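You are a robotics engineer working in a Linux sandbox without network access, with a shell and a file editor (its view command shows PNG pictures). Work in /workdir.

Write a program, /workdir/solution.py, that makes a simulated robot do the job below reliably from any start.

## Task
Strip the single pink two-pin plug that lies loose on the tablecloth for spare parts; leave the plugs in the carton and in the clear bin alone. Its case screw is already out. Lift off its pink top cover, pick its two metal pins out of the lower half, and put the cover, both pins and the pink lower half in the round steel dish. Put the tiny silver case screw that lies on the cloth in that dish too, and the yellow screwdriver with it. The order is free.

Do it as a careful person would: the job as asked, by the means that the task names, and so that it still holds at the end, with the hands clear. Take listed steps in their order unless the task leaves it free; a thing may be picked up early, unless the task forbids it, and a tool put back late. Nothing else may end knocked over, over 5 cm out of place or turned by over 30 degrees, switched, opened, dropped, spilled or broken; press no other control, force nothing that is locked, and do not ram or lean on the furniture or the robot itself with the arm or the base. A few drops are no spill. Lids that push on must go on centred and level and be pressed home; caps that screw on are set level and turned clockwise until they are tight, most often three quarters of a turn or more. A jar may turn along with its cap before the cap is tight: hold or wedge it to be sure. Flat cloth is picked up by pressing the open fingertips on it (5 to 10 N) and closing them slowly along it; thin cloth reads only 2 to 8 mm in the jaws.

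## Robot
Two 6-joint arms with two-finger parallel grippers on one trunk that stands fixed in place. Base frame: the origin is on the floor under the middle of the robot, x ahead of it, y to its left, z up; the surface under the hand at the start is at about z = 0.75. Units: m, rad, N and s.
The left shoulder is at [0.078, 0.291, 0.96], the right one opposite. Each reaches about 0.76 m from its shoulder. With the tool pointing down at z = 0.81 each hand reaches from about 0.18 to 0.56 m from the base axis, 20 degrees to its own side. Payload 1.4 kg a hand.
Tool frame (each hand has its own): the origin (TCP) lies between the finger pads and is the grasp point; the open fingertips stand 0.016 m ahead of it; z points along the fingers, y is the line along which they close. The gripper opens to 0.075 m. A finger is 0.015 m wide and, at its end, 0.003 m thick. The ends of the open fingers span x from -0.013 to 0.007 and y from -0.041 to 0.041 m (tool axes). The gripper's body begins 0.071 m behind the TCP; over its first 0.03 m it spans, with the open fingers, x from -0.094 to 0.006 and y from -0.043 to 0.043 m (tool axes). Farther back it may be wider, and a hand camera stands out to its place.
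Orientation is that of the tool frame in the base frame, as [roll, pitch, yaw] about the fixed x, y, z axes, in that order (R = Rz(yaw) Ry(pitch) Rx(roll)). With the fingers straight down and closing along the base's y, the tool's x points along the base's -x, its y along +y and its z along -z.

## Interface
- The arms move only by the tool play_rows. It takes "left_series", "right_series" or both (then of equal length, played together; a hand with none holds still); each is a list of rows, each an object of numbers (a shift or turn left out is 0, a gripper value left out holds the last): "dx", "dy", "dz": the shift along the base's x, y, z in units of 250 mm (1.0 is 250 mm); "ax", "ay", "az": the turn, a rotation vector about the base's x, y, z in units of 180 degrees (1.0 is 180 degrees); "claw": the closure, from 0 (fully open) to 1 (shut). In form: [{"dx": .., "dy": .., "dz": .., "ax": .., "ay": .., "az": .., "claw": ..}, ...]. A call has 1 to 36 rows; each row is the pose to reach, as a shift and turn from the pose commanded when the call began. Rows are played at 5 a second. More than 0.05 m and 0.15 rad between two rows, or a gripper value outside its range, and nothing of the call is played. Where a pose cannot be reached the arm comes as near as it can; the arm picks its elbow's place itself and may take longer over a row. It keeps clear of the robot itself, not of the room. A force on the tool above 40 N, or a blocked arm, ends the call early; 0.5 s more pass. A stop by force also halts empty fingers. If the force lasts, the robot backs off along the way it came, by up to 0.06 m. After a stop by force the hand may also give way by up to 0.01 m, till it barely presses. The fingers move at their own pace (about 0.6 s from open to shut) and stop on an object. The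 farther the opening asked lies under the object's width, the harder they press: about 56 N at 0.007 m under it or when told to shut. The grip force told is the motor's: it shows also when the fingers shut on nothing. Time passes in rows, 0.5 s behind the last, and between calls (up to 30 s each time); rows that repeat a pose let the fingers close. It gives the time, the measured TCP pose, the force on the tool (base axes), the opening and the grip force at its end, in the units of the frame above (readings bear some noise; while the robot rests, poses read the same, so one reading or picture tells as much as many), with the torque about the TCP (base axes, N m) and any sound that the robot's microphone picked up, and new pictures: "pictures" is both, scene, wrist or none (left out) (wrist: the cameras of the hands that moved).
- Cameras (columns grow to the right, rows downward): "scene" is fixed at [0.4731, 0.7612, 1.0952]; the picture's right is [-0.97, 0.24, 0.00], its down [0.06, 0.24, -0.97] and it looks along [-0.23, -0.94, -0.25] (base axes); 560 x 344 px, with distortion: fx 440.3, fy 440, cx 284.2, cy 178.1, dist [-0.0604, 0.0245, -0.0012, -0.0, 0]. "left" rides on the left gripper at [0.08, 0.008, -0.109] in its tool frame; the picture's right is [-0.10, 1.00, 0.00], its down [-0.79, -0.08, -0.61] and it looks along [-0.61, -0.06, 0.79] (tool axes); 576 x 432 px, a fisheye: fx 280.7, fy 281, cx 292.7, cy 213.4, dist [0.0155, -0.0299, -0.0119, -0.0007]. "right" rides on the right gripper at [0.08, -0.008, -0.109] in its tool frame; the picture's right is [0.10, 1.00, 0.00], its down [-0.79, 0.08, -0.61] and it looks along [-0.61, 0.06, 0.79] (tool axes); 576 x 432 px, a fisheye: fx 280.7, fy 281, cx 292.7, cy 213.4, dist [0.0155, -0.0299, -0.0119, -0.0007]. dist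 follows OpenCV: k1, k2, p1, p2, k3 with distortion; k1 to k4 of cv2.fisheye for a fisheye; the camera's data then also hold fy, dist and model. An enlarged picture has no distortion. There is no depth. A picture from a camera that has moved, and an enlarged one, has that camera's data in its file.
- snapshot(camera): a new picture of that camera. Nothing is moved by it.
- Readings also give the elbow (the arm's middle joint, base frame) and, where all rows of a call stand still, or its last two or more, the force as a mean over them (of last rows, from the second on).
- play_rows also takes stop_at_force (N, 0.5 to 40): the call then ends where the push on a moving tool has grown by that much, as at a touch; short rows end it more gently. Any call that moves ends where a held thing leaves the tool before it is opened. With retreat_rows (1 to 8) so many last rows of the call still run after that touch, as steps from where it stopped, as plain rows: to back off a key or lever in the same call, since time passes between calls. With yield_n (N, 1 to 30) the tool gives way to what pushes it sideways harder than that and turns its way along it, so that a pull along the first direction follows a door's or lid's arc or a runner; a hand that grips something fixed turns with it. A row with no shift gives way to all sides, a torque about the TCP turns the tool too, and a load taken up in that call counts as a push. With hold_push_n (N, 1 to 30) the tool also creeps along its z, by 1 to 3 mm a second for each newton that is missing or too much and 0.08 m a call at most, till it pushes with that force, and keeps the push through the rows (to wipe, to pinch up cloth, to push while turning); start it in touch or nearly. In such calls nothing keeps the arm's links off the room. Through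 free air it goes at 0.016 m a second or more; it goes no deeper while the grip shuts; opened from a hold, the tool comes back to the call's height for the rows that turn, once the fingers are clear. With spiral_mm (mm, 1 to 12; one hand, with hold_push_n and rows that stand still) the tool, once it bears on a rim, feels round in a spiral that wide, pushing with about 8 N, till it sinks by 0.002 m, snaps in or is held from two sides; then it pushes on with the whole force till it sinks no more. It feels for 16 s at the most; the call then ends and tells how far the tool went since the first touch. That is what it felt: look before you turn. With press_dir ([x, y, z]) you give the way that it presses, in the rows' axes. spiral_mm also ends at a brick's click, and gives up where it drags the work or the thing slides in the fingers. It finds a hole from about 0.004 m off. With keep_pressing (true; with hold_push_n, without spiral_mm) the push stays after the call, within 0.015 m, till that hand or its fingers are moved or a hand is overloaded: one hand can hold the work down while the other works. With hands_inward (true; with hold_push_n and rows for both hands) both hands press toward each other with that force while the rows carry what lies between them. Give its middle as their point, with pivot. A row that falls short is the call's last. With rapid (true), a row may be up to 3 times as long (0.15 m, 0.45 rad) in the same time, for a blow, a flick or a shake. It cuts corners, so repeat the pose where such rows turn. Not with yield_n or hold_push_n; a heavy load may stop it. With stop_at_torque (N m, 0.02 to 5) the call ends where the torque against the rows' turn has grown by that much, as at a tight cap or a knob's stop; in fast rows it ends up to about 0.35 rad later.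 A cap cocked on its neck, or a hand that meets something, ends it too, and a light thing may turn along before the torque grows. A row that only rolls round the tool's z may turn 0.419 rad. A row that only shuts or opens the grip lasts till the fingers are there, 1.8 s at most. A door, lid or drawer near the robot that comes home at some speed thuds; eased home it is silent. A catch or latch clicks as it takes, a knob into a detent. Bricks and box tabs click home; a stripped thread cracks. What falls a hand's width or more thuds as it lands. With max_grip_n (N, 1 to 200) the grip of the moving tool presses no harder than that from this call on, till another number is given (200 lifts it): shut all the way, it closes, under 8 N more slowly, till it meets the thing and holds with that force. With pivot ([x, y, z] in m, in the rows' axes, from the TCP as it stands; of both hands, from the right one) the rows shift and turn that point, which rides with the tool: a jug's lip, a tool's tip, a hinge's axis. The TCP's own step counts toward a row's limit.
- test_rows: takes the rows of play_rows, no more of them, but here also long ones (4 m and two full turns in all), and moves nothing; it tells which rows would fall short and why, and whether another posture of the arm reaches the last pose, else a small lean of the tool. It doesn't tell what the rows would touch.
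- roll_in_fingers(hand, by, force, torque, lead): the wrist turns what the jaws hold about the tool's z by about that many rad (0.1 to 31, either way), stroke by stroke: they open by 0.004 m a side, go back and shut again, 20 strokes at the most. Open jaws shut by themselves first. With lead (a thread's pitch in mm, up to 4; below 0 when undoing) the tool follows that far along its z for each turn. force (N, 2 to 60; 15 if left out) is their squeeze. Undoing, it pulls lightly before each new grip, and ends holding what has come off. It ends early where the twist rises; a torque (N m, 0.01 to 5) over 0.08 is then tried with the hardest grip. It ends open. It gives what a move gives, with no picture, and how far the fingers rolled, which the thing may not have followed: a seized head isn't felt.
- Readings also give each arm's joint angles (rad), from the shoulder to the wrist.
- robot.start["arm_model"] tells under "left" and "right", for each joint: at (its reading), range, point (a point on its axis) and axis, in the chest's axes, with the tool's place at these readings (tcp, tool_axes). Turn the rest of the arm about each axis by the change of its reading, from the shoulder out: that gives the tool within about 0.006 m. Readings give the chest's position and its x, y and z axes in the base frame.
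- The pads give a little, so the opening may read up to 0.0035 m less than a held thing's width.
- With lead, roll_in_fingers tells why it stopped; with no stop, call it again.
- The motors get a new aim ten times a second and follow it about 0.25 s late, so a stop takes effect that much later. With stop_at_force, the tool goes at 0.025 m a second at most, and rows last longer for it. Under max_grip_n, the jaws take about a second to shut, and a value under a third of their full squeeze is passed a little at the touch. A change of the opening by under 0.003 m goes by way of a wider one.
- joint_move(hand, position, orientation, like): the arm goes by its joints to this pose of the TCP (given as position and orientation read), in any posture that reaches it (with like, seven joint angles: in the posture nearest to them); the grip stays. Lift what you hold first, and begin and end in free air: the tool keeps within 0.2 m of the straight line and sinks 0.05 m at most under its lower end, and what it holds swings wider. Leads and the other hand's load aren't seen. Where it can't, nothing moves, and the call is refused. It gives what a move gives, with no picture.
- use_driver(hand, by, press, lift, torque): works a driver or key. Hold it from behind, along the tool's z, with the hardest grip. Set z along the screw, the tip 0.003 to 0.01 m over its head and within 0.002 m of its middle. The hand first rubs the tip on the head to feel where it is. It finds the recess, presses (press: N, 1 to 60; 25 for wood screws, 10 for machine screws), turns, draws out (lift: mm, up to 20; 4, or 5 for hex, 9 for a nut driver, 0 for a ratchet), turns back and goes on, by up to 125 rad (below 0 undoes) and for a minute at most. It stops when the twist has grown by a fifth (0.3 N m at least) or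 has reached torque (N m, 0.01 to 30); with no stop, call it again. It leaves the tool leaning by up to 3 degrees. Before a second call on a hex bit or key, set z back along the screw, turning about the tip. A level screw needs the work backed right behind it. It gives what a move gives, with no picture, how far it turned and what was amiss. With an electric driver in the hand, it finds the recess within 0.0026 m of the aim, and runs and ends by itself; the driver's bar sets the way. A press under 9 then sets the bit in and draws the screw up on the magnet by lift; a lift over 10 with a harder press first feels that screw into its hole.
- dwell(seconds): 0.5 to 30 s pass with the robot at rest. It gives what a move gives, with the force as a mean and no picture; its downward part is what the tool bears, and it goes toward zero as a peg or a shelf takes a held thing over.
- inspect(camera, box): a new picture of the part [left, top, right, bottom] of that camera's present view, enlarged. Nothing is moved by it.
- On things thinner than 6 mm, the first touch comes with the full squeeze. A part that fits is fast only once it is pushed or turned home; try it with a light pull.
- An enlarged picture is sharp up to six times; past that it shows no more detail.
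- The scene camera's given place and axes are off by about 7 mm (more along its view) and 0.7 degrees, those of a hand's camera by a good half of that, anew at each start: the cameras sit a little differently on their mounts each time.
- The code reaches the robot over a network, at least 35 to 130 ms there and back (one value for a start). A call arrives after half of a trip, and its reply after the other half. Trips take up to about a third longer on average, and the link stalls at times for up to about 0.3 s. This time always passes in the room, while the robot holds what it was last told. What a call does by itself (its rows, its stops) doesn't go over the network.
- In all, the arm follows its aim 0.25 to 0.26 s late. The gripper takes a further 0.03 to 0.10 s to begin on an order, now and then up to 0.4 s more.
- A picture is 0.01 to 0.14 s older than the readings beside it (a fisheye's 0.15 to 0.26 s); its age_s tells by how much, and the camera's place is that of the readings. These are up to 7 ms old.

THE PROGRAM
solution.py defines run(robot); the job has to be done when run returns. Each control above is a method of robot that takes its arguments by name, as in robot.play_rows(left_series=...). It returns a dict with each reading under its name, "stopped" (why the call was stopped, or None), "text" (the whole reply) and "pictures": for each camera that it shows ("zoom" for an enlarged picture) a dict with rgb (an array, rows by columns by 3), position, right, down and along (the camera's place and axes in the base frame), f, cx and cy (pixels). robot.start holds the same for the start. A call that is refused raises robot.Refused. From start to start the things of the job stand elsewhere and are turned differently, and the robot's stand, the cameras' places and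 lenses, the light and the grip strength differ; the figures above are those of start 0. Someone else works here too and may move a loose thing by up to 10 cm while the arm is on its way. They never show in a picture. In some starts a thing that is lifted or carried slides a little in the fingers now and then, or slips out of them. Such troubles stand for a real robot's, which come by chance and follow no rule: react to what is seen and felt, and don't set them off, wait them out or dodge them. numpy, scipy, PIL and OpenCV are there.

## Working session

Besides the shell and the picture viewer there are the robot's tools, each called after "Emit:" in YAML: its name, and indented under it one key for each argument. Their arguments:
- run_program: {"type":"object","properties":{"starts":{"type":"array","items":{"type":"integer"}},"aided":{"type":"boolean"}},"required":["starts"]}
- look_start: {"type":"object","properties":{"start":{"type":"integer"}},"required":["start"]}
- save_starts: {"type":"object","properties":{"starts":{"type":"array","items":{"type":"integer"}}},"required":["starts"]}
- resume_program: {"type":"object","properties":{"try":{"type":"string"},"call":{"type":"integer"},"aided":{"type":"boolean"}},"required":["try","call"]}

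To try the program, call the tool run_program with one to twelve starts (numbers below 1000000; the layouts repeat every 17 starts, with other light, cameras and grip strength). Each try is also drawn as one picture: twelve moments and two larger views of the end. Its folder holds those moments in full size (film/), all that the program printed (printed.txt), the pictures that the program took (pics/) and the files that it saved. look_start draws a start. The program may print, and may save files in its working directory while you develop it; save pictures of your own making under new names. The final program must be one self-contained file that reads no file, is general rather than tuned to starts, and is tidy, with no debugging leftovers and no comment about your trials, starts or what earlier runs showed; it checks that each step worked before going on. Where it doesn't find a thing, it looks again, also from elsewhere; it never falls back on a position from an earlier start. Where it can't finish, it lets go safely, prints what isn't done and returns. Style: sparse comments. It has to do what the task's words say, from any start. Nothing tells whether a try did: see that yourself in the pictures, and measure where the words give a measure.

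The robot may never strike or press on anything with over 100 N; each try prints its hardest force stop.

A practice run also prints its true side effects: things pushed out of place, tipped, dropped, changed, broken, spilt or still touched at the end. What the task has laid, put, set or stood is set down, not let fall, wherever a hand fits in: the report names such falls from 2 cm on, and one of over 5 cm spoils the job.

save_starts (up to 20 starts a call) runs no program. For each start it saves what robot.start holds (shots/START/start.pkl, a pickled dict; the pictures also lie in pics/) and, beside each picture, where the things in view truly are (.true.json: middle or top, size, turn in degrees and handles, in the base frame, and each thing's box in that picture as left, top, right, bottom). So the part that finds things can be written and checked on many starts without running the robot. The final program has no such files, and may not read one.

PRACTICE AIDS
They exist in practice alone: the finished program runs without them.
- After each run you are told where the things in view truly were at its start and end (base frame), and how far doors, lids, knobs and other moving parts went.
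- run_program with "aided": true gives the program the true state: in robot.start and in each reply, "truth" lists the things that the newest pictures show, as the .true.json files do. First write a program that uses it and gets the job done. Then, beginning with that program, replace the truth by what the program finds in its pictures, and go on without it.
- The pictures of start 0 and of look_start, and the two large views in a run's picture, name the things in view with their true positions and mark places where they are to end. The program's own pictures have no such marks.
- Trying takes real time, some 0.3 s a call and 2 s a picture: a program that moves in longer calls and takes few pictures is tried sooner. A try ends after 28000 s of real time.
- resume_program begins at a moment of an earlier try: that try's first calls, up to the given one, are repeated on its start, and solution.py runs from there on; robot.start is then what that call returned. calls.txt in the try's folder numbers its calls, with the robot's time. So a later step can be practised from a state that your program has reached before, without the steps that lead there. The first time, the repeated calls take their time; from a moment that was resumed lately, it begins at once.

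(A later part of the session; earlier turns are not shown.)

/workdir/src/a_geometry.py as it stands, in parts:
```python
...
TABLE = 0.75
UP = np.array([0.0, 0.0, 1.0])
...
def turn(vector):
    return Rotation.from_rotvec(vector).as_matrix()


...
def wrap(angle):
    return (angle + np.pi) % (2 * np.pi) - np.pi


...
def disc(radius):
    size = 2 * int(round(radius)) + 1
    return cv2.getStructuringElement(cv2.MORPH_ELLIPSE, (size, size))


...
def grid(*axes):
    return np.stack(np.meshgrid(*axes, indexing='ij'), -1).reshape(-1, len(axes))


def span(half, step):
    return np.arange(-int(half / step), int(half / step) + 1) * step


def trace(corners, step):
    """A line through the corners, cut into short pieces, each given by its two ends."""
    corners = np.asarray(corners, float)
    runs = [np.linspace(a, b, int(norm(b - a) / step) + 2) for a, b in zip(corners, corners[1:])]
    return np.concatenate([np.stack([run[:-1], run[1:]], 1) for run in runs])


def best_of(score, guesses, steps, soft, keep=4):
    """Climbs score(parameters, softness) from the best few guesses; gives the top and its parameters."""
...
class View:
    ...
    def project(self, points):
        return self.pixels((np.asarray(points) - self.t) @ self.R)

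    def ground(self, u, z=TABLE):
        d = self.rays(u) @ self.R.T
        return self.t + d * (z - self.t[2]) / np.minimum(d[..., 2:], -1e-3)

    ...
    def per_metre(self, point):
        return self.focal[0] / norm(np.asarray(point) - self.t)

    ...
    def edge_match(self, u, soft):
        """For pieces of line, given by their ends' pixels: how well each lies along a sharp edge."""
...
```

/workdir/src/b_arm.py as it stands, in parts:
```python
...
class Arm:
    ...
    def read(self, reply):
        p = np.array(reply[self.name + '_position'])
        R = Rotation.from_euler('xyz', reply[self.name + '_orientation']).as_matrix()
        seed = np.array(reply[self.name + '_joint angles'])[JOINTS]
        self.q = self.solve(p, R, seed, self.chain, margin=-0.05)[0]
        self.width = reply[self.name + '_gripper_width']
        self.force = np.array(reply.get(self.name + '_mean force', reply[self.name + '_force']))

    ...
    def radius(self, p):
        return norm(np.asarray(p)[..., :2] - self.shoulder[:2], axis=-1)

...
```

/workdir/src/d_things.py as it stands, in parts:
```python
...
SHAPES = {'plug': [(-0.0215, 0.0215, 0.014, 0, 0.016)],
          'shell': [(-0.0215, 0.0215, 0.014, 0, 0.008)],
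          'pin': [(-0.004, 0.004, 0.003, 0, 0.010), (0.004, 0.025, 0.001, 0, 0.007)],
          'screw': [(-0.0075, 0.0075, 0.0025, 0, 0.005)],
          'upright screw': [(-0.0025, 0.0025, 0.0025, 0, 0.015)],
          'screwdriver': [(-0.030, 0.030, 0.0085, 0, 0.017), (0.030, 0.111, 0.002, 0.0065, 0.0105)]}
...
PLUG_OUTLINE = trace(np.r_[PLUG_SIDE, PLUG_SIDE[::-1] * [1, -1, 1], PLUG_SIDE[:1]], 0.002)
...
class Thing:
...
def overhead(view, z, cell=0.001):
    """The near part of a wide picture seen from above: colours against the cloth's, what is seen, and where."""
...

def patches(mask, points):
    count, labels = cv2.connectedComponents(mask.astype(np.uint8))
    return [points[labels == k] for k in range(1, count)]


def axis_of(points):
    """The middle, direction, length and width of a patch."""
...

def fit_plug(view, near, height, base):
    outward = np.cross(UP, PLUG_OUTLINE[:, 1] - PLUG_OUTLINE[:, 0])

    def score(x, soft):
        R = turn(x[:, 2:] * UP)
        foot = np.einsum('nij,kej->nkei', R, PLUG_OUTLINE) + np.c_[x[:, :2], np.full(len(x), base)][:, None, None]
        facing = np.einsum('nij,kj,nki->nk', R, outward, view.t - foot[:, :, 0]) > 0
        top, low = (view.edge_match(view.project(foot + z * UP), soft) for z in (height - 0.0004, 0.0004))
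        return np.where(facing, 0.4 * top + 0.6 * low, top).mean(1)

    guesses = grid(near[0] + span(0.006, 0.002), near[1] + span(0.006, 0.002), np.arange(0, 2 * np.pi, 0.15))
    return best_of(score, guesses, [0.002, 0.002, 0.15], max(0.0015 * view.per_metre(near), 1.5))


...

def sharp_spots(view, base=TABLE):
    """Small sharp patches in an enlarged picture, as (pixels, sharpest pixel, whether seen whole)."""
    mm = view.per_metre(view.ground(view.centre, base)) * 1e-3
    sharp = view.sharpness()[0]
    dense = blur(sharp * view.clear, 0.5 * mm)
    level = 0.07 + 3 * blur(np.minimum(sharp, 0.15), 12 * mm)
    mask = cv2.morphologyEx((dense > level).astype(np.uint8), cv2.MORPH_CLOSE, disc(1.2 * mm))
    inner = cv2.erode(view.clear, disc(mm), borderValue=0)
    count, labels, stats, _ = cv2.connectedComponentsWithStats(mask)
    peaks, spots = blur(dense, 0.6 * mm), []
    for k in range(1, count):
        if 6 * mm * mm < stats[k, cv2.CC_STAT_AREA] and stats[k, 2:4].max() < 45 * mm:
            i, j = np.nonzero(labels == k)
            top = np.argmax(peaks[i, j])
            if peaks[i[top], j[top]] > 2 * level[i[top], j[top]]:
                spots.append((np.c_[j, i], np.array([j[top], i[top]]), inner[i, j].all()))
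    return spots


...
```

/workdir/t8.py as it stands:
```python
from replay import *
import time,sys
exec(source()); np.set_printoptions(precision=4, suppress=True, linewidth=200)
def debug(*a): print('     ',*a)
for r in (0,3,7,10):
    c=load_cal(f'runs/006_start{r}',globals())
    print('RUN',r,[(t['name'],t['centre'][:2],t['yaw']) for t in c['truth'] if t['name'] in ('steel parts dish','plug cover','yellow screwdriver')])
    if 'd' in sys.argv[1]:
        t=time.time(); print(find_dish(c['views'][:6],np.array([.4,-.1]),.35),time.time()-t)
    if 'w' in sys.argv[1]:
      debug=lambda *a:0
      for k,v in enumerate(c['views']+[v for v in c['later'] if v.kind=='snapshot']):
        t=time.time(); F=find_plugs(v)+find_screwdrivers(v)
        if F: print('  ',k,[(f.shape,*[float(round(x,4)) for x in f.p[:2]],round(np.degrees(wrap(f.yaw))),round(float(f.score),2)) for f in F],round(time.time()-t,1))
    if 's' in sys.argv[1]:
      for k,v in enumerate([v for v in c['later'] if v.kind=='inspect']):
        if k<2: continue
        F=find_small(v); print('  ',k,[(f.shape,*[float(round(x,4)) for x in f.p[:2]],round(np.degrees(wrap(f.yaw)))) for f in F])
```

```bash
cd /workdir && python3 - <<'E'
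s=open('src/d_things.py').read()
a=s.index('def fit_plug'); b=s.index('def sharp_spots')
s=s[:a]+'''def placed(lines, x, z):
    """The lines shifted and turned by each row (x, y, yaw)."""
    moved = lines.reshape(-1, 3) @ turn(-x[:, 2:] * UP) + np.c_[x[:, :2], np.full(len(x), z)][:, None]
    return moved.reshape(len(x), *lines.shape)


def fit_plug(view, shape, middle, yaw, base):
    height = SHAPES[shape][0][-1]

    def score(x, soft):
        foot = placed(PLUG_OUTLINE, x, base)
        along, sight = foot[:, :, 1] - foot[:, :, 0], view.t - foot[:, :, 0]
        facing = along[..., 0] * sight[..., 1] > along[..., 1] * sight[..., 0]
        top, low = (view.edge_match(view.project(foot + z * UP), soft) for z in (height - 0.0004, 0.0004))
        return np.where(facing, 0.4 * top + 0.6 * low, top).mean(1)

    near = view.ground(view.project(middle), base + 0.6 * height)
    yaws = yaw + np.r_[span(0.8, 0.15), span(0.8, 0.15) + np.pi]
    guesses = grid(near[0] + span(0.0061, 0.002), near[1] + span(0.0061, 0.002), yaws)
    top, x = best_of(score, guesses, [0.002, 0.002, 0.15], max(0.0015 * view.per_metre(near), 1.5), keep=3)
    return Thing(shape, x, x[2], top, base)


def find_plugs(view, allowed, base=TABLE):
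    """The loose plug or its shells in a wide picture."""
    colour, seen, points = overhead(view, base + 0.01)
    red = colour[..., 0]
    coarse = np.clip(np.where(seen, red, 1)[::6, ::6] * 40, 0, 255).astype(np.uint8)
    around = cv2.resize(cv2.medianBlur(coarse, 15), red.shape) / 40
    pale = seen & (red > 1.35 * around) & (colour[..., 2] > 0.55 * red)
    solid = cv2.morphologyEx(pale.astype(np.uint8), cv2.MORPH_CLOSE, disc(1))
    found = []
    for patch in patches(cv2.morphologyEx(solid, cv2.MORPH_OPEN, disc(5))):
        middle, yaw, length, width = axis_of(points[patch])
        if 0.03 < length < 0.075 and 0.02 < width < 0.055 and patch.sum() > 500 and allowed(middle):
            fits = [fit_plug(view, shape, middle, yaw, base) for shape in ('plug', 'shell')]
            debug('plug?', [(f.shape, round(f.score, 2)) for f in fits], middle, np.median(colour[patch], 0) / np.median(around[patch]))
            found.append(max(fits, key=lambda thing: thing.score))
    return [thing for thing in found if thing.score > 0.35]


def find_screwdrivers(view, allowed, base=TABLE):
    """Yellow handles with a shaft; a cable is longer or runs out of sight."""
    colour, seen, points = overhead(view, base + 0.009)
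    red, green, blue = np.moveaxis(colour, -1, 0)
    yellow = (seen & (blue < 0.55 * green) & (green > 0.6 * red) & (red > 0.9)).astype(np.uint8)
    solid = cv2.morphologyEx(yellow, cv2.MORPH_CLOSE, disc(5))
    inner = cv2.erode(seen.astype(np.uint8), disc(3), borderValue=0)
    shaft = np.concatenate([trace([(0.036, y, 0), (0.1, y, 0)], 0.002) for y in (-0.0017, 0.0017)])
    found = []
    for patch in patches(cv2.morphologyEx(solid, cv2.MORPH_OPEN, disc(2))):
        middle, yaw, length, width = axis_of(points[patch])
        if 0.048 < length < 0.075 and 0.013 < width < 0.03 and patch.sum() > 620 and allowed(middle):
            x = grid(middle[:1], middle[1:2], yaw + np.r_[span(0.12, 0.01), span(0.12, 0.01) + np.pi])
            score = view.edge_match(view.project(placed(shaft, x, base + 0.007)), 1.5).mean(1)
            debug('driver?', middle, round(length, 3), round(width, 3), score.reshape(2, -1).max(1), inner[patch].all())
            if inner[patch].all() and score.max() > 0.15:
                found.append(Thing('screwdriver', middle, x[np.argmax(score), 2], score.max(), base))
    return found


'''+s[b:]
s=s.replace('''def patches(mask, points):
    count, labels = cv2.connectedComponents(mask.astype(np.uint8))
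    return [points[labels == k] for k in range(1, count)]
''','''def patches(mask):
    count, labels, stats, _ = cv2.connectedComponentsWithStats(mask)
    return [labels == k for k in range(1, count) if stats[k, cv2.CC_STAT_AREA] > 50]
''')
open('src/d_things.py','w').write(s)
s=open('t8.py').read()
s=s.replace("find_plugs(v)+find_screwdrivers(v)","find_plugs(v,al)+find_screwdrivers(v,al)").replace("      debug=lambda *a:0\n","      al=lambda p: p[0]>0.2 and min(a.radius(p) for a in c['arms'])<0.66\n")
s=s.replace("if F: print('  ',k,[(f.shape,*[float(round(x,4)) for x in f.p[:2]],round(np.degrees(wrap(f.yaw))),round(float(f.score),2)) for f in F],round(time.time()-t,1))","pass")
open('t8.py','w').write(s)
E
python3 t8.py w | sed 's/np.float64//g' | cut -c1-150 | awk '/RUN/{print;next} {print}' | head -120
```

```text
RUN 0 [('plug cover', [0.449, 0.014], -90.0), ('yellow screwdriver', [0.398, 0.188], -155.0), ('steel parts dish', [0.418, -0.151], -167.0)]
      driver? [0.4292 0.2164 0.759 ] 0.075 0.024 [0.5664 0.0314] True
      driver? [0.4287 0.216  0.759 ] 0.07 0.021 [ 0.5305 -0.0139] False
      plug? [('plug', (0.4)), ('shell', (0.31))] [0.4435 0.026  0.76  ] [2.4476 2.4151 2.5556]
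      plug? [('plug', (0.23)), ('shell', (0.28))] [ 0.4681 -0.0702  0.76  ] [1.6966 1.7331 1.8406]
      driver? [0.4274 0.212  0.759 ] 0.065 0.029 [0.4895 0.0656] False
      plug? [('plug', (0.18)), ('shell', (0.17))] [ 0.3751 -0.145   0.76  ] [1.8061 1.5    1.3261]
      plug? [('plug', (0.25)), ('shell', (0.25))] [ 0.3808 -0.1475  0.76  ] [1.7103 1.9018 2.1263]
      plug? [('plug', (0.16)), ('shell', (0.14))] [ 0.4661 -0.1283  0.76  ] [1.8295 1.7273 1.6212]
      driver? [0.4288 0.2158 0.759 ] 0.066 0.02 [ 0.5837 -0.0167] True
      plug? [('plug', (0.14)), ('shell', (0.21))] [0.4694 0.0006 0.76  ] [1.3559 1.2903 1.3445]
      plug? [('plug', (0.19)), ('shell', (0.19))] [ 0.457  -0.1733  0.76  ] [1.5593 1.3548 1.2353]
      plug? [('plug', (0.24)), ('shell', (0.26))] [ 0.4625 -0.066   0.76  ] [1.7119 1.6935 1.7143]
      plug? [('plug', (0.21)), ('shell', (0.23))] [ 0.683  -0.2291  0.76  ] [2.1331 2.0378 2.1234]
      driver? [ 0.6466 -0.0135  0.759 ] 0.067 0.014 [0.2797 0.1534] False
      plug? [('plug', (0.18)), ('shell', (0.15))] [ 0.6891 -0.2338  0.76  ] [2.5465 2.6889 2.9286]
      plug? [('plug', (0.63)), ('shell', (0.46))] [0.4484 0.0249 0.76  ] [2.5589 2.5826 2.7689]
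      plug? [('plug', (0.59)), ('shell', (0.54))] [0.4483 0.0209 0.76  ] [2.743  2.7126 2.8127]
      plug? [('plug', (0.25)), ('shell', (0.24))] [ 0.5161 -0.1559  0.76  ] [1.6905 1.8421 2.0047]
      driver? [0.4299 0.2163 0.759 ] 0.071 0.02 [ 0.6674 -0.0701] True
      plug? [('plug', (0.1)), ('shell', (0.12))] [0.3264 0.198  0.76  ] [1.4928 1.6897 1.8367]
      plug? [('plug', (0.3)), ('shell', (0.37))] [0.2356 0.5444 0.76  ] [2.0665 1.6928 1.3315]
      plug? [('plug', (0.09)), ('shell', (0.12))] [0.4239 0.0206 0.76  ] [1.8824 2.1333 2.5   ]
      driver? [0.4305 0.2175 0.759 ] 0.059 0.019 [ 0.     -0.0083] False
      plug? [('plug', (0.59)), ('shell', (0.46))] [0.4492 0.0234 0.76  ] [2.5425 2.5425 2.7041]
      plug? [('plug', (0.16)), ('shell', (0.04))] [ 0.5266 -0.4159  0.76  ] [1.6162 1.6162 1.7391]
      plug? [('plug', (0.24)), ('shell', (0.23))] [ 0.6779 -0.2385  0.76  ] [1.7825 1.8855 1.9437]
      plug? [('plug', (0.21)), ('shell', (0.23))] [ 0.7126 -0.2896  0.76  ] [1.8415 1.9503 2.0569]
      plug? [('plug', (0.61)), ('shell', (0.5))] [0.4488 0.0228 0.76  ] [2.5494 2.6599 2.8182]
      plug? [('plug', (0.05)), ('shell', (0.06))] [0.5033 0.4652 0.76  ] [1.7391 1.9753 2.2857]
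      plug? [('plug', (0.25)), ('shell', (0.21))] [0.5382 0.4412 0.76  ] [1.9565 1.6461 1.4762]
      plug? [('plug', (0.59)), ('shell', (0.56))] [0.4492 0.0217 0.76  ] [2.8295 2.6519 2.6838]
      plug? [('plug', (0.3)), ('shell', (0.3))] [0.4539 0.4085 0.76  ] [2.0233 2.0533 2.0308]
      driver? [0.4289 0.2157 0.759 ] 0.067 0.02 [ 0.7456 -0.0265] True
      driver? [0.4296 0.2163 0.759 ] 0.072 0.019 [ 0.6796 -0.1622] True
      plug? [('plug', (0.29)), ('shell', (0.26))] [ 0.3818 -0.1416  0.76  ] [2.2038 2.363  2.6452]
      plug? [('plug', (0.64)), ('shell', (0.52))] [0.4488 0.023  0.76  ] [2.7147 2.6254 2.7027]
      plug? [('plug', (0.3)), ('shell', (0.3))] [ 0.3884 -0.1503  0.76  ] [1.564  1.7035 1.9156]
      plug? [('plug', (0.62)), ('shell', (0.43))] [0.4496 0.023  0.76  ] [2.7429 2.7417 2.8906]
      plug? [('plug', (0.58)), ('shell', (0.37))] [0.4468 0.0247 0.76  ] [2.2543 2.2751 2.4571]
      plug? [('plug', (0.15)), ('shell', (0.2))] [ 0.568  -0.3034  0.76  ] [1.4679 1.4815 1.6   ]
      plug? [('plug', (0.19)), ('shell', (0.24))] [ 0.7171 -0.3049  0.76  ] [1.9322 1.9577 2.1143]
      driver? [ 0.6606 -0.2853  0.759 ] 0.069 0.014 [0.0439 0.0852] False
RUN 3 [('plug cover', [0.429, 0.0], -90.0), ('yellow screwdriver', [0.366, 0.145], 120.0), ('steel parts dish', [0.381, -0.166], -165.0)]
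      driver? [0.3941 0.1127 0.759 ] 0.069 0.025 [0.4693 0.0416] True
      plug? [('plug', (0.33)), ('shell', (0.32))] [0.2109 0.0189 0.76  ] [2.1591 1.649  1.402 ]
      plug? [('plug', (0.28)), ('shell', (0.29))] [0.2013 0.4723 0.76  ] [1.8449 1.5048 1.1812]
      plug? [('plug', (0.16)), ('shell', (0.18))] [ 0.4243 -0.0024  0.76  ] [2.6705 2.4767 2.506 ]
      driver? [0.3946 0.1113 0.759 ] 0.066 0.02 [ 0.455  -0.0312] True
      plug? [('plug', (0.27)), ('shell', (0.25))] [ 0.3397 -0.1657  0.76  ] [1.7436 1.8062 1.8557]
      plug? [('plug', (0.62)), ('shell', (0.57))] [ 0.4417 -0.0006  0.76  ] [3.     2.8    2.8219]
      driver? [0.3943 0.1115 0.759 ] 0.065 0.019 [ 0.5552 -0.041 ] True
      plug? [('plug', (0.24)), ('shell', (0.25))] [ 0.4271 -0.0916  0.76  ] [1.6901 1.6762 1.7103]
      plug? [('plug', (0.5)), ('shell', (0.39))] [0.4362 0.0019 0.76  ] [2.8732 2.4881 2.4828]
      driver? [0.394  0.1128 0.759 ] 0.074 0.024 [0.5953 0.0032] True
      driver? [0.3929 0.1139 0.759 ] 0.061 0.022 [0.4942 0.0092] True
      plug? [('plug', (0.27)), ('shell', (0.32))] [ 0.4394 -0.0985  0.76  ] [2.1216 2.0674 2.0968]
      plug? [('plug', (0.29)), ('shell', (0.27))] [ 0.4512 -0.1049  0.76  ] [1.4416 1.25   1.1443]
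      plug? [('plug', (0.15)), ('shell', (0.2))] [0.4917 0.015  0.76  ] [1.9512 2.0253 2.1333]
      plug? [('plug', (0.15)), ('shell', (0.19))] [0.3905 0.189  0.76  ] [1.9753 1.7204 1.7021]
      plug? [('plug', (0.66)), ('shell', (0.5))] [0.4396 0.0016 0.76  ] [3.1746 2.7896 2.8328]
      driver? [0.3941 0.1127 0.759 ] 0.07 0.023 [-0.0399  0.0003] True
      plug? [('plug', (0.16)), ('shell', (0.22))] [0.3432 0.1812 0.76  ] [1.7681 1.8615 1.9516]
      plug? [('plug', (0.4)), ('shell', (0.47))] [0.5898 0.5174 0.76  ] [1.6563 1.6264 1.6129]
      plug? [('plug', (0.15)), ('shell', (0.15))] [ 0.4113 -0.1939  0.76  ] [1.5362 1.3171 1.1954]
      plug? [('plug', (0.67)), ('shell', (0.55))] [0.4405 0.0007 0.76  ] [3.1579 2.8822 2.8626]
      driver? [0.3943 0.1115 0.759 ] 0.065 0.019 [ 0.6325 -0.0443] True
      plug? [('plug', (0.65)), ('shell', (0.51))] [0.44   0.0005 0.76  ] [2.9859 2.6829 2.6824]
      plug? [('plug', (0.64)), ('shell', (0.53))] [ 0.4383 -0.0001  0.76  ] [3.1341 2.9648 3.0587]
      plug? [('plug', (0.31)), ('shell', (0.27))] [ 0.4328 -0.1513  0.76  ] [3.0909 3.1641 3.2678]
      plug? [('plug', (0.64)), ('shell', (0.57))] [0.4398 0.0005 0.76  ] [3.1763 2.8108 2.7778]
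      driver? [0.3944 0.1113 0.759 ] 0.065 0.02 [ 0.6252 -0.0552] True
      plug? [('plug', (0.65)), ('shell', (0.47))] [ 0.4404 -0.0009  0.76  ] [2.7715 2.3787 2.3471]
      driver? [0.3944 0.1116 0.759 ] 0.065 0.02 [ 0.4677 -0.0202] True
      plug? [('plug', (0.68)), ('shell', (0.56))] [0.4412 0.0006 0.76  ] [3.3807 2.9758 2.9483]
      plug? [('plug', (0.15)), ('shell', (0.19))] [0.5006 0.2675 0.76  ] [1.8391 1.8824 1.9277]
      plug? [('plug', (0.66)), ('shell', (0.49))] [ 0.4396 -0.002   0.76  ] [3.0696 2.8898 2.9525]
      plug? [('plug', (0.15)), ('shell', (0.2))] [0.4715 0.3855 0.76  ] [1.9512 2.0253 2.1053]
      driver? [0.3942 0.1115 0.759 ] 0.064 0.018 [ 0.02   -0.0253] True
      plug? [('plug', (0.71)), ('shell', (0.42))] [0.4385 0.0015 0.76  ] [3.0897 2.7556 2.7634]
RUN 7 [('plug cover', [0.38, 0.254], -45.0), ('yellow screwdriver', [0.282, 0.442], -100.0), ('steel parts dish', [0.452, 0.014], -27.0)]
      plug? [('plug', (0.57)), ('shell', (0.53))] [0.4037 0.2367 0.76  ] [2.3171 2.1965 2.2243]
      plug? [('plug', (0.12)), ('shell', (0.22))] [0.4408 0.7532 0.76  ] [1.8949 1.6404 1.279 ]
      plug? [('plug', (0.19)), ('shell', (0.19))] [0.5702 0.6919 0.76  ] [2.2405 2.0118 1.7372]
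      driver? [0.3203 0.4726 0.759 ] 0.066 0.02 [-0.001   0.6693] True
      plug? [('plug', (0.11)), ('shell', (0.15))] [ 0.4773 -0.0138  0.76  ] [1.7391 1.6667 1.6667]
      plug? [('plug', (0.33)), ('shell', (0.33))] [0.5071 0.0205 0.76  ] [3.1458 3.0637 3.0882]
      plug? [('plug', (0.61)), ('shell', (0.54))] [0.403  0.2374 0.76  ] [2.4045 2.2519 2.332 ]
      plug? [('plug', (0.08)), ('shell', (0.17))] [0.4506 0.1759 0.76  ] [1.8382 2.0597 2.2615]
      plug? [('plug', (0.3)), ('shell', (0.27))] [0.4769 0.0887 0.76  ] [1.8959 1.8788 1.901 ]
      plug? [('plug', (0.13)), ('shell', (0.13))] [ 0.3812 -0.1873  0.76  ] [1.6162 1.5385 1.5238]
      plug? [('plug', (0.24)), ('shell', (0.22))] [ 0.4161 -0.0808  0.76  ] [1.7359 1.453  1.2557]
      plug? [('plug', (0.18)), ('shell', (0.18))] [ 0.4824 -0.0292  0.76  ] [1.9727 1.9382 1.9346]
      plug? [('plug', (0.15)), ('shell', (0.13))] [0.487  0.0377 0.76  ] [1.6566 1.7692 1.8438]
      plug? [('plug', (0.06)), ('shell', (0.06))] [0.5552 0.4015 0.76  ] [1.6162 1.5385 1.5238]
      plug? [('plug', (0.28)), ('shell', (0.19))] [0.6838 0.2661 0.76  ] [1.8887 1.9589 1.9756]
      plug? [('plug', (0.25)), ('shell', (0.26))] [0.4883 0.0882 0.76  ] [1.715  1.6618 1.6539]
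      plug? [('plug', (0.2)), ('shell', (0.2))] [ 0.5796 -0.3243  0.76  ] [1.6056 1.7971 1.8696]
      plug? [('plug', (0.64)), ('shell', (0.62))] [0.4017 0.2408 0.76  ] [3.1638 2.8432 2.8561]
      plug? [('plug', (0.71)), ('shell', (0.65))] [0.4009 0.2409 0.76  ] [2.9157 2.5747 2.5747]
      plug? [('plug', (0.2)), ('shell', (0.24))] [0.408  0.4677 0.76  ] [1.9277 1.8391 1.8391]
      plug? [('plug', (0.17)), ('shell', (0.15))] [0.4949 0.0356 0.76  ] [2.1792 2.2689 2.3688]
      plug? [('plug', (0.17)), ('shell', (0.16))] [0.6866 0.2851 0.76  ] [2.3735 2.3448 2.3563]
      plug? [('plug', (0.5)), ('shell', (0.45))] [0.4038 0.2437 0.76  ] [2.6429 2.6327 2.6495]
      plug? [('plug', (0.64)), ('shell', (0.54))] [0.4028 0.2391 0.76  ] [2.8079 2.5037 2.5104]
      driver? [0.3207 0.4742 0.759 ] 0.072 0.02 [-0.0833  0.6298] True
      plug? [('plug', (0.2)), ('shell', (0.23))] [ 0.3463 -0.0205  0.76  ] [2.4   2.902 3.16 ]
      plug? [('plug', (0.55)), ('shell', (0.44))] [0.4066 0.2457 0.76  ] [2.7303 2.6615 2.6885]
      plug? [('plug', (0.13)), ('shell', (0.19))] [0.3502 0.4979 0.76  ] [1.9277 1.8824 1.8824]
      plug? [('plug', (0.64)), ('shell', (0.5))] [0.4024 0.2396 0.76  ] [2.8916 2.6218 2.6218]
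      plug? [('plug', (0.37)), ('shell', (0.31))] [ 0.4427 -0.0105  0.76  ] [2.2579 2.2571 2.2571]
      plug? [('plug', (0.63)), ('shell', (0.47))] [0.4039 0.2375 0.76  ] [2.432  2.2842 2.3053]
      driver? [0.3202 0.4743 0.759 ] 0.072 0.019 [-0.039   0.6373] True
      plug? [('plug', (0.14)), ('shell', (0.19))] [0.3425 0.595  0.76  ] [1.7978 1.7391 1.7582]
      plug? [('plug', (0.13)), ('shell', (0.17))] [0.3729 0.1216 0.76  ] [1.7978 1.7391 1.7582]
      plug? [('plug', (0.58)), ('shell', (0.53))] [0.3982 0.2356 0.76  ] [2.5208 2.3819 2.4367]
RUN 10 [('plug cover', [0.488, -0.05], -90.0), ('yellow screwdriver', [0.583, 0.181], -4.0), ('steel parts dish', [0.388, -0.222], -56.0)]
      plug? [('plug', (0.19)), ('shell', (0.23))] [ 0.669  -0.2482  0.76  ] [2.2243 2.1981 2.2574]
      driver? [0.5342 0.1913 0.759 ] 0.073 0.021 [0.08  0.328] True
      plug? [('plug', (0.17)), ('shell', (0.12))] [0.4461 0.0017 0.76  ] [1.4545 1.4679 1.5094]
```

```bash
cd /workdir && python3 t8.py s | grep -v RUN | cut -c1-150
```

```text
      small? True [0.2619 0.0677 0.755 ] mm 9.3 6.8 brass 0
   2 []
      small? False [0.2624 0.068  0.755 ] mm 10.6 6.6 brass 0
      small? False [0.4271 0.0329 0.755 ] mm 10.9 7.6 brass 0
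   3 []
      small? True [0.4397 0.2227 0.755 ] mm 34.3 8.4 brass 141
      small? False [0.7034 0.3457 0.755 ] mm 20.6 11.1 brass 0
      small? False [0.6069 0.2337 0.755 ] mm 5.9 2.9 brass 0
   4 []
      small? True [0.4551 0.0199 0.755 ] mm 7.6 7.3 brass 0
      small? False [0.5219 0.0432 0.755 ] mm 16.4 7.4 brass 0
   5 []
      small? True [0.2645 0.0672 0.755 ] mm 12.7 7.0 brass 0
   6 [('upright screw', 0.2631, 0.0682, 0)]
      small? True [0.4541 0.0194 0.755 ] mm 7.1 7.1 brass 0
      small? False [0.5216 0.039  0.755 ] mm 8.4 2.9 brass 0
   7 []
      small? True [0.5199 0.0506 0.755 ] mm 33.5 8.1 brass 66
   8 [('pin', 0.5161, 0.0611, -72)]
      small? True [ 0.566  -0.0599  0.755 ] mm 34.9 8.2 brass 52
   9 [('pin', 0.5736, -0.0522, -137)]
      small? False [0.229  0.0581 0.755 ] mm 21.1 1.2 brass 0
      small? False [ 0.3553 -0.0477  0.755 ] mm 7.2 2.8 brass 0
      small? False [ 0.1993 -0.3039  0.755 ] mm 27.0 5.7 brass 0
   2 []
      small? True [0.3733 0.0362 0.755 ] mm 9.6 6.5 brass 0
      small? False [0.4548 0.0804 0.755 ] mm 10.0 3.9 brass 0
      small? False [ 0.3556 -0.0482  0.755 ] mm 6.8 2.1 brass 0
      small? False [ 0.4432 -0.001   0.755 ] mm 6.1 2.6 brass 0
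   3 []
      small? True [0.3823 0.1263 0.755 ] mm 23.1 12.5 brass 224
      small? False [0.3878 0.1083 0.755 ] mm 6.0 2.3 brass 16
      small? True [0.4824 0.1185 0.755 ] mm 31.3 12.0 brass 82
      small? False [0.4559 0.0822 0.755 ] mm 14.6 6.0 brass 0
      small? True [0.6719 0.2673 0.755 ] mm 13.4 9.3 brass 0
      small? False [0.5241 0.0932 0.755 ] mm 14.8 10.0 brass 0
      small? False [0.6427 0.2215 0.755 ] mm 15.3 9.7 brass 0
      small? False [0.6124 0.1872 0.755 ] mm 9.5 4.3 brass 0
   4 [('pin', 0.4855, 0.1085, 116)]
      small? False [0.3744 0.0347 0.755 ] mm 6.8 6.5 brass 0
      small? False [0.4545 0.0805 0.755 ] mm 9.5 3.5 brass 0
      small? True [ 0.4453 -0.0025  0.755 ] mm 7.5 7.3 brass 0
      small? True [ 0.5111 -0.0401  0.755 ] mm 36.6 9.6 brass 67
   5 [('pin', 0.5062, -0.0314, -60)]
      small? True [0.3737 0.0357 0.755 ] mm 12.0 6.9 brass 4
   6 [('upright screw', 0.3724, 0.0367, 0)]
      small? True [ 0.4441 -0.0021  0.755 ] mm 7.2 7.1 brass 0
      small? False [ 0.5021 -0.03    0.755 ] mm 7.8 5.8 brass 22
   7 []
      small? True [0.4814 0.1182 0.755 ] mm 31.7 8.6 brass 55
   8 [('pin', 0.4854, 0.1085, 114)]
      small? True [ 0.5106 -0.0414  0.755 ] mm 30.4 12.4 brass 74
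   9 [('pin', 0.5048, -0.0326, -67)]
      small? True [0.1687 0.1235 0.755 ] mm 12.4 0.9 brass 0
      small? True [0.2454 0.093  0.755 ] mm 16.5 7.0 brass 2
      small? False [ 0.3281 -0.1786  0.755 ] mm 26.4 6.7 brass 293
   2 [('upright screw', 0.246, 0.094, 0)]
      small? False [0.4034 0.3353 0.755 ] mm 16.7 12.2 brass 81
      small? False [0.392  0.2308 0.755 ] mm 34.0 20.8 brass 0
      small? False [0.4039 0.2605 0.755 ] mm 33.6 9.9 brass 0
      small? False [0.4096 0.2406 0.755 ] mm 7.7 7.1 brass 0
   3 []
      small? True [0.4281 0.5395 0.755 ] mm 12.0 7.4 brass 0
      small? False [0.4588 0.6    0.755 ] mm 16.3 9.1 brass 0
      small? True [0.4415 0.5321 0.755 ] mm 11.0 6.8 brass 0
      small? False [0.4028 0.3357 0.755 ] mm 18.1 13.8 brass 74
      small? True [0.4799 0.5838 0.755 ] mm 14.9 9.3 brass 0
      small? True [0.5014 0.6105 0.755 ] mm 22.6 9.8 brass 0
      small? False [0.4913 0.5422 0.755 ] mm 13.2 9.9 brass 0
      small? False [0.5012 0.568  0.755 ] mm 14.0 10.1 brass 0
      small? False [0.4602 0.4182 0.755 ] mm 12.1 10.3 brass 0
   4 [('screw', 0.4304, 0.5426, -175), ('screw', 0.4439, 0.535, -179)]
      small? True [0.4098 0.2408 0.755 ] mm 8.1 7.4 brass 0
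   5 []
      small? True [0.2469 0.0933 0.755 ] mm 12.6 6.7 brass 5
   6 [('upright screw', 0.2467, 0.0945, 0)]
      small? True [0.4085 0.2405 0.755 ] mm 7.5 7.3 brass 0
   7 []
      small? True [0.4037 0.3279 0.755 ] mm 30.6 11.6 brass 74
   8 [('pin', 0.4024, 0.3386, -95)]
      small? True [0.4897 0.3722 0.755 ] mm 32.7 8.4 brass 49
      small? False [0.5335 0.4108 0.755 ] mm 43.7 17.5 brass 126
   9 [('pin', 0.4992, 0.3677, 155)]
      small? True [ 0.6065 -0.2953  0.755 ] mm 20.5 9.1 brass 0
      small? False [ 0.6967 -0.4009  0.755 ] mm 8.8 6.8 brass 0
      small? True [ 0.6898 -0.3711  0.755 ] mm 22.7 9.3 brass 0
      small? True [ 0.6397 -0.2907  0.755 ] mm 17.8 8.7 brass 0
      small? False [ 0.7291 -0.3955  0.755 ] mm 22.3 11.1 brass 0
      small? False [ 0.6847 -0.3364  0.755 ] mm 21.4 10.4 brass 0
      small? False [ 0.5951 -0.211   0.755 ] mm 27.1 10.7 brass 0
      small? False [ 0.6331 -0.2604  0.755 ] mm 18.0 5.7 brass 0
   2 [('screw', 0.6431, -0.2924, 101)]
      small? True [ 0.3701 -0.0578  0.755 ] mm 31.1 9.2 brass 59
      small? True [ 0.4334 -0.0394  0.755 ] mm 32.3 11.3 brass 68
      small? False [ 0.4675 -0.0491  0.755 ] mm 40.2 23.2 brass 0
   3 [('pin', 0.3625, -0.05, -42), ('pin', 0.4291, -0.0297, -75)]
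      small? False [ 0.3586 -0.0483  0.755 ] mm 8.9 3.6 brass 15
      small? False [0.2437 0.2613 0.755 ] mm 24.7 9.6 brass 0
      small? True [0.3848 0.0955 0.755 ] mm 19.1 8.3 brass 0
   4 [('screw', 0.3853, 0.098, 85)]
      small? True [ 0.4328 -0.0398  0.755 ] mm 31.3 10.8 brass 65
      small? True [ 0.4894 -0.0401  0.755 ] mm 7.7 6.5 brass 0
      small? False [ 0.6395 -0.0108  0.755 ] mm 20.8 6.6 brass 61
   5 [('pin', 0.429, -0.0297, -74)]
      small? True [0.3862 0.0922 0.755 ] mm 12.3 7.5 brass 4
   6 [('upright screw', 0.3857, 0.0927, 0)]
      small? False [ 0.4339 -0.0415  0.755 ] mm 26.5 8.8 brass 29
      small? True [ 0.4889 -0.0403  0.755 ] mm 7.4 6.0 brass 0
   7 []
      small? True [ 0.3704 -0.0576  0.755 ] mm 30.8 11.5 brass 69
      small? False [ 0.4341 -0.0516  0.755 ] mm 9.4 4.0 brass 0
   8 [('pin', 0.362, -0.0509, -45)]
      small? True [ 0.4331 -0.0396  0.755 ] mm 31.1 11.0 brass 69
      small? False [ 0.4728 -0.0392  0.755 ] mm 44.4 31.3 brass 0
      small? True [ 0.4914 -0.0408  0.755 ] mm 7.6 5.9 brass 0
   9 [('pin', 0.4291, -0.0298, -73)]
```

```bash
cd /workdir && cp runs/006_start7/cal.pkl /tmp/cal7.pkl && python3 -m cProfile -s cumtime t2.py runs/006_start7 | grep -v "^ *look" | head -32 | cut -c1-170
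```

```text
runs/006_start7 joined 14 time 42.5
   left 7 rms mm [0.34 0.68 0.23] deg [0.02 0.05 0.09] z [ 1.3 -0.4 -0.4 -1.9 -1.2 -0.4  0.  -0.4 -0.4 -0.1  0.  -0.   0.3  0.7 -0.5 -0.4  0.2 -0.1 -1.3 -0.1  0.1  0.3 -0
   right 7 rms mm [0.96 1.14 6.48] deg [0.16 0.22 0.19] z [-1.9 -1.8  1.   0.1  0.1  1.3  0.   2.6  0.3 -0.4 -0.2  0.  -0.3 -1.1 -0.7  0.4 -0.2  0.3 -0.1 -1.  -0.7  0.1  
         2531241 function calls (2514820 primitive calls) in 53.502 seconds

   Ordered by: cumulative time

   ncalls  tottime  percall  cumtime  percall filename:lineno(function)
    511/1    0.048    0.000   53.505   53.505 {built-in method builtins.exec}
        1    0.004    0.004   53.505   53.505 t2.py:1(<module>)
        1    0.025    0.025   52.048   52.048 t2.py:5(process)
        1    0.015    0.015   42.458   42.458 <string>:815(calibrate)
      128    1.085    0.008   29.436    0.230 <string>:403(pattern_of)
       21    0.122    0.006   21.421    1.020 <string>:456(locate)
        2    0.140    0.070   11.726    5.863 <string>:488(adjust_bundle)
    22502   11.705    0.001   11.705    0.001 {method 'reduce' of 'numpy.ufunc' objects}
      240    1.156    0.005   11.235    0.047 <string>:419(match_patches)
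      896    0.006    0.000   10.743    0.012 <string>:51(blur)
      896   10.738    0.012   10.738    0.012 {GaussianBlur}
      384    1.049    0.003   10.587    0.028 <string>:410(smooth)
    25949    8.419    0.000    8.419    0.000 {matchTemplate}
       28    0.096    0.003    6.664    0.238 <string>:451(add)
        6    0.000    0.000    5.593    0.932 _util.py:684(inner)
        6    0.001    0.000    5.593    0.932 least_squares.py:266(least_squares)
       42    0.004    0.000    5.342    0.127 _numdiff.py:278(approx_derivative)
     1639    0.016    0.000    5.334    0.003 _differentiable_functions.py:413(__call__)
       42    0.025    0.001    5.326    0.127 _numdiff.py:663(_dense_difference)
     1639    0.010    0.000    5.312    0.003 least_squares.py:262(__call__)
     1596    0.028    0.000    5.276    0.003 _numdiff.py:871(__call__)
     2755    0.107    0.000    5.274    0.002 <string>:294(misfit)
        6    0.000    0.000    5.036    0.839 trf.py:113(trf)
        6    0.005    0.001    5.036    0.839 trf.py:415(trf_no_bounds)
```

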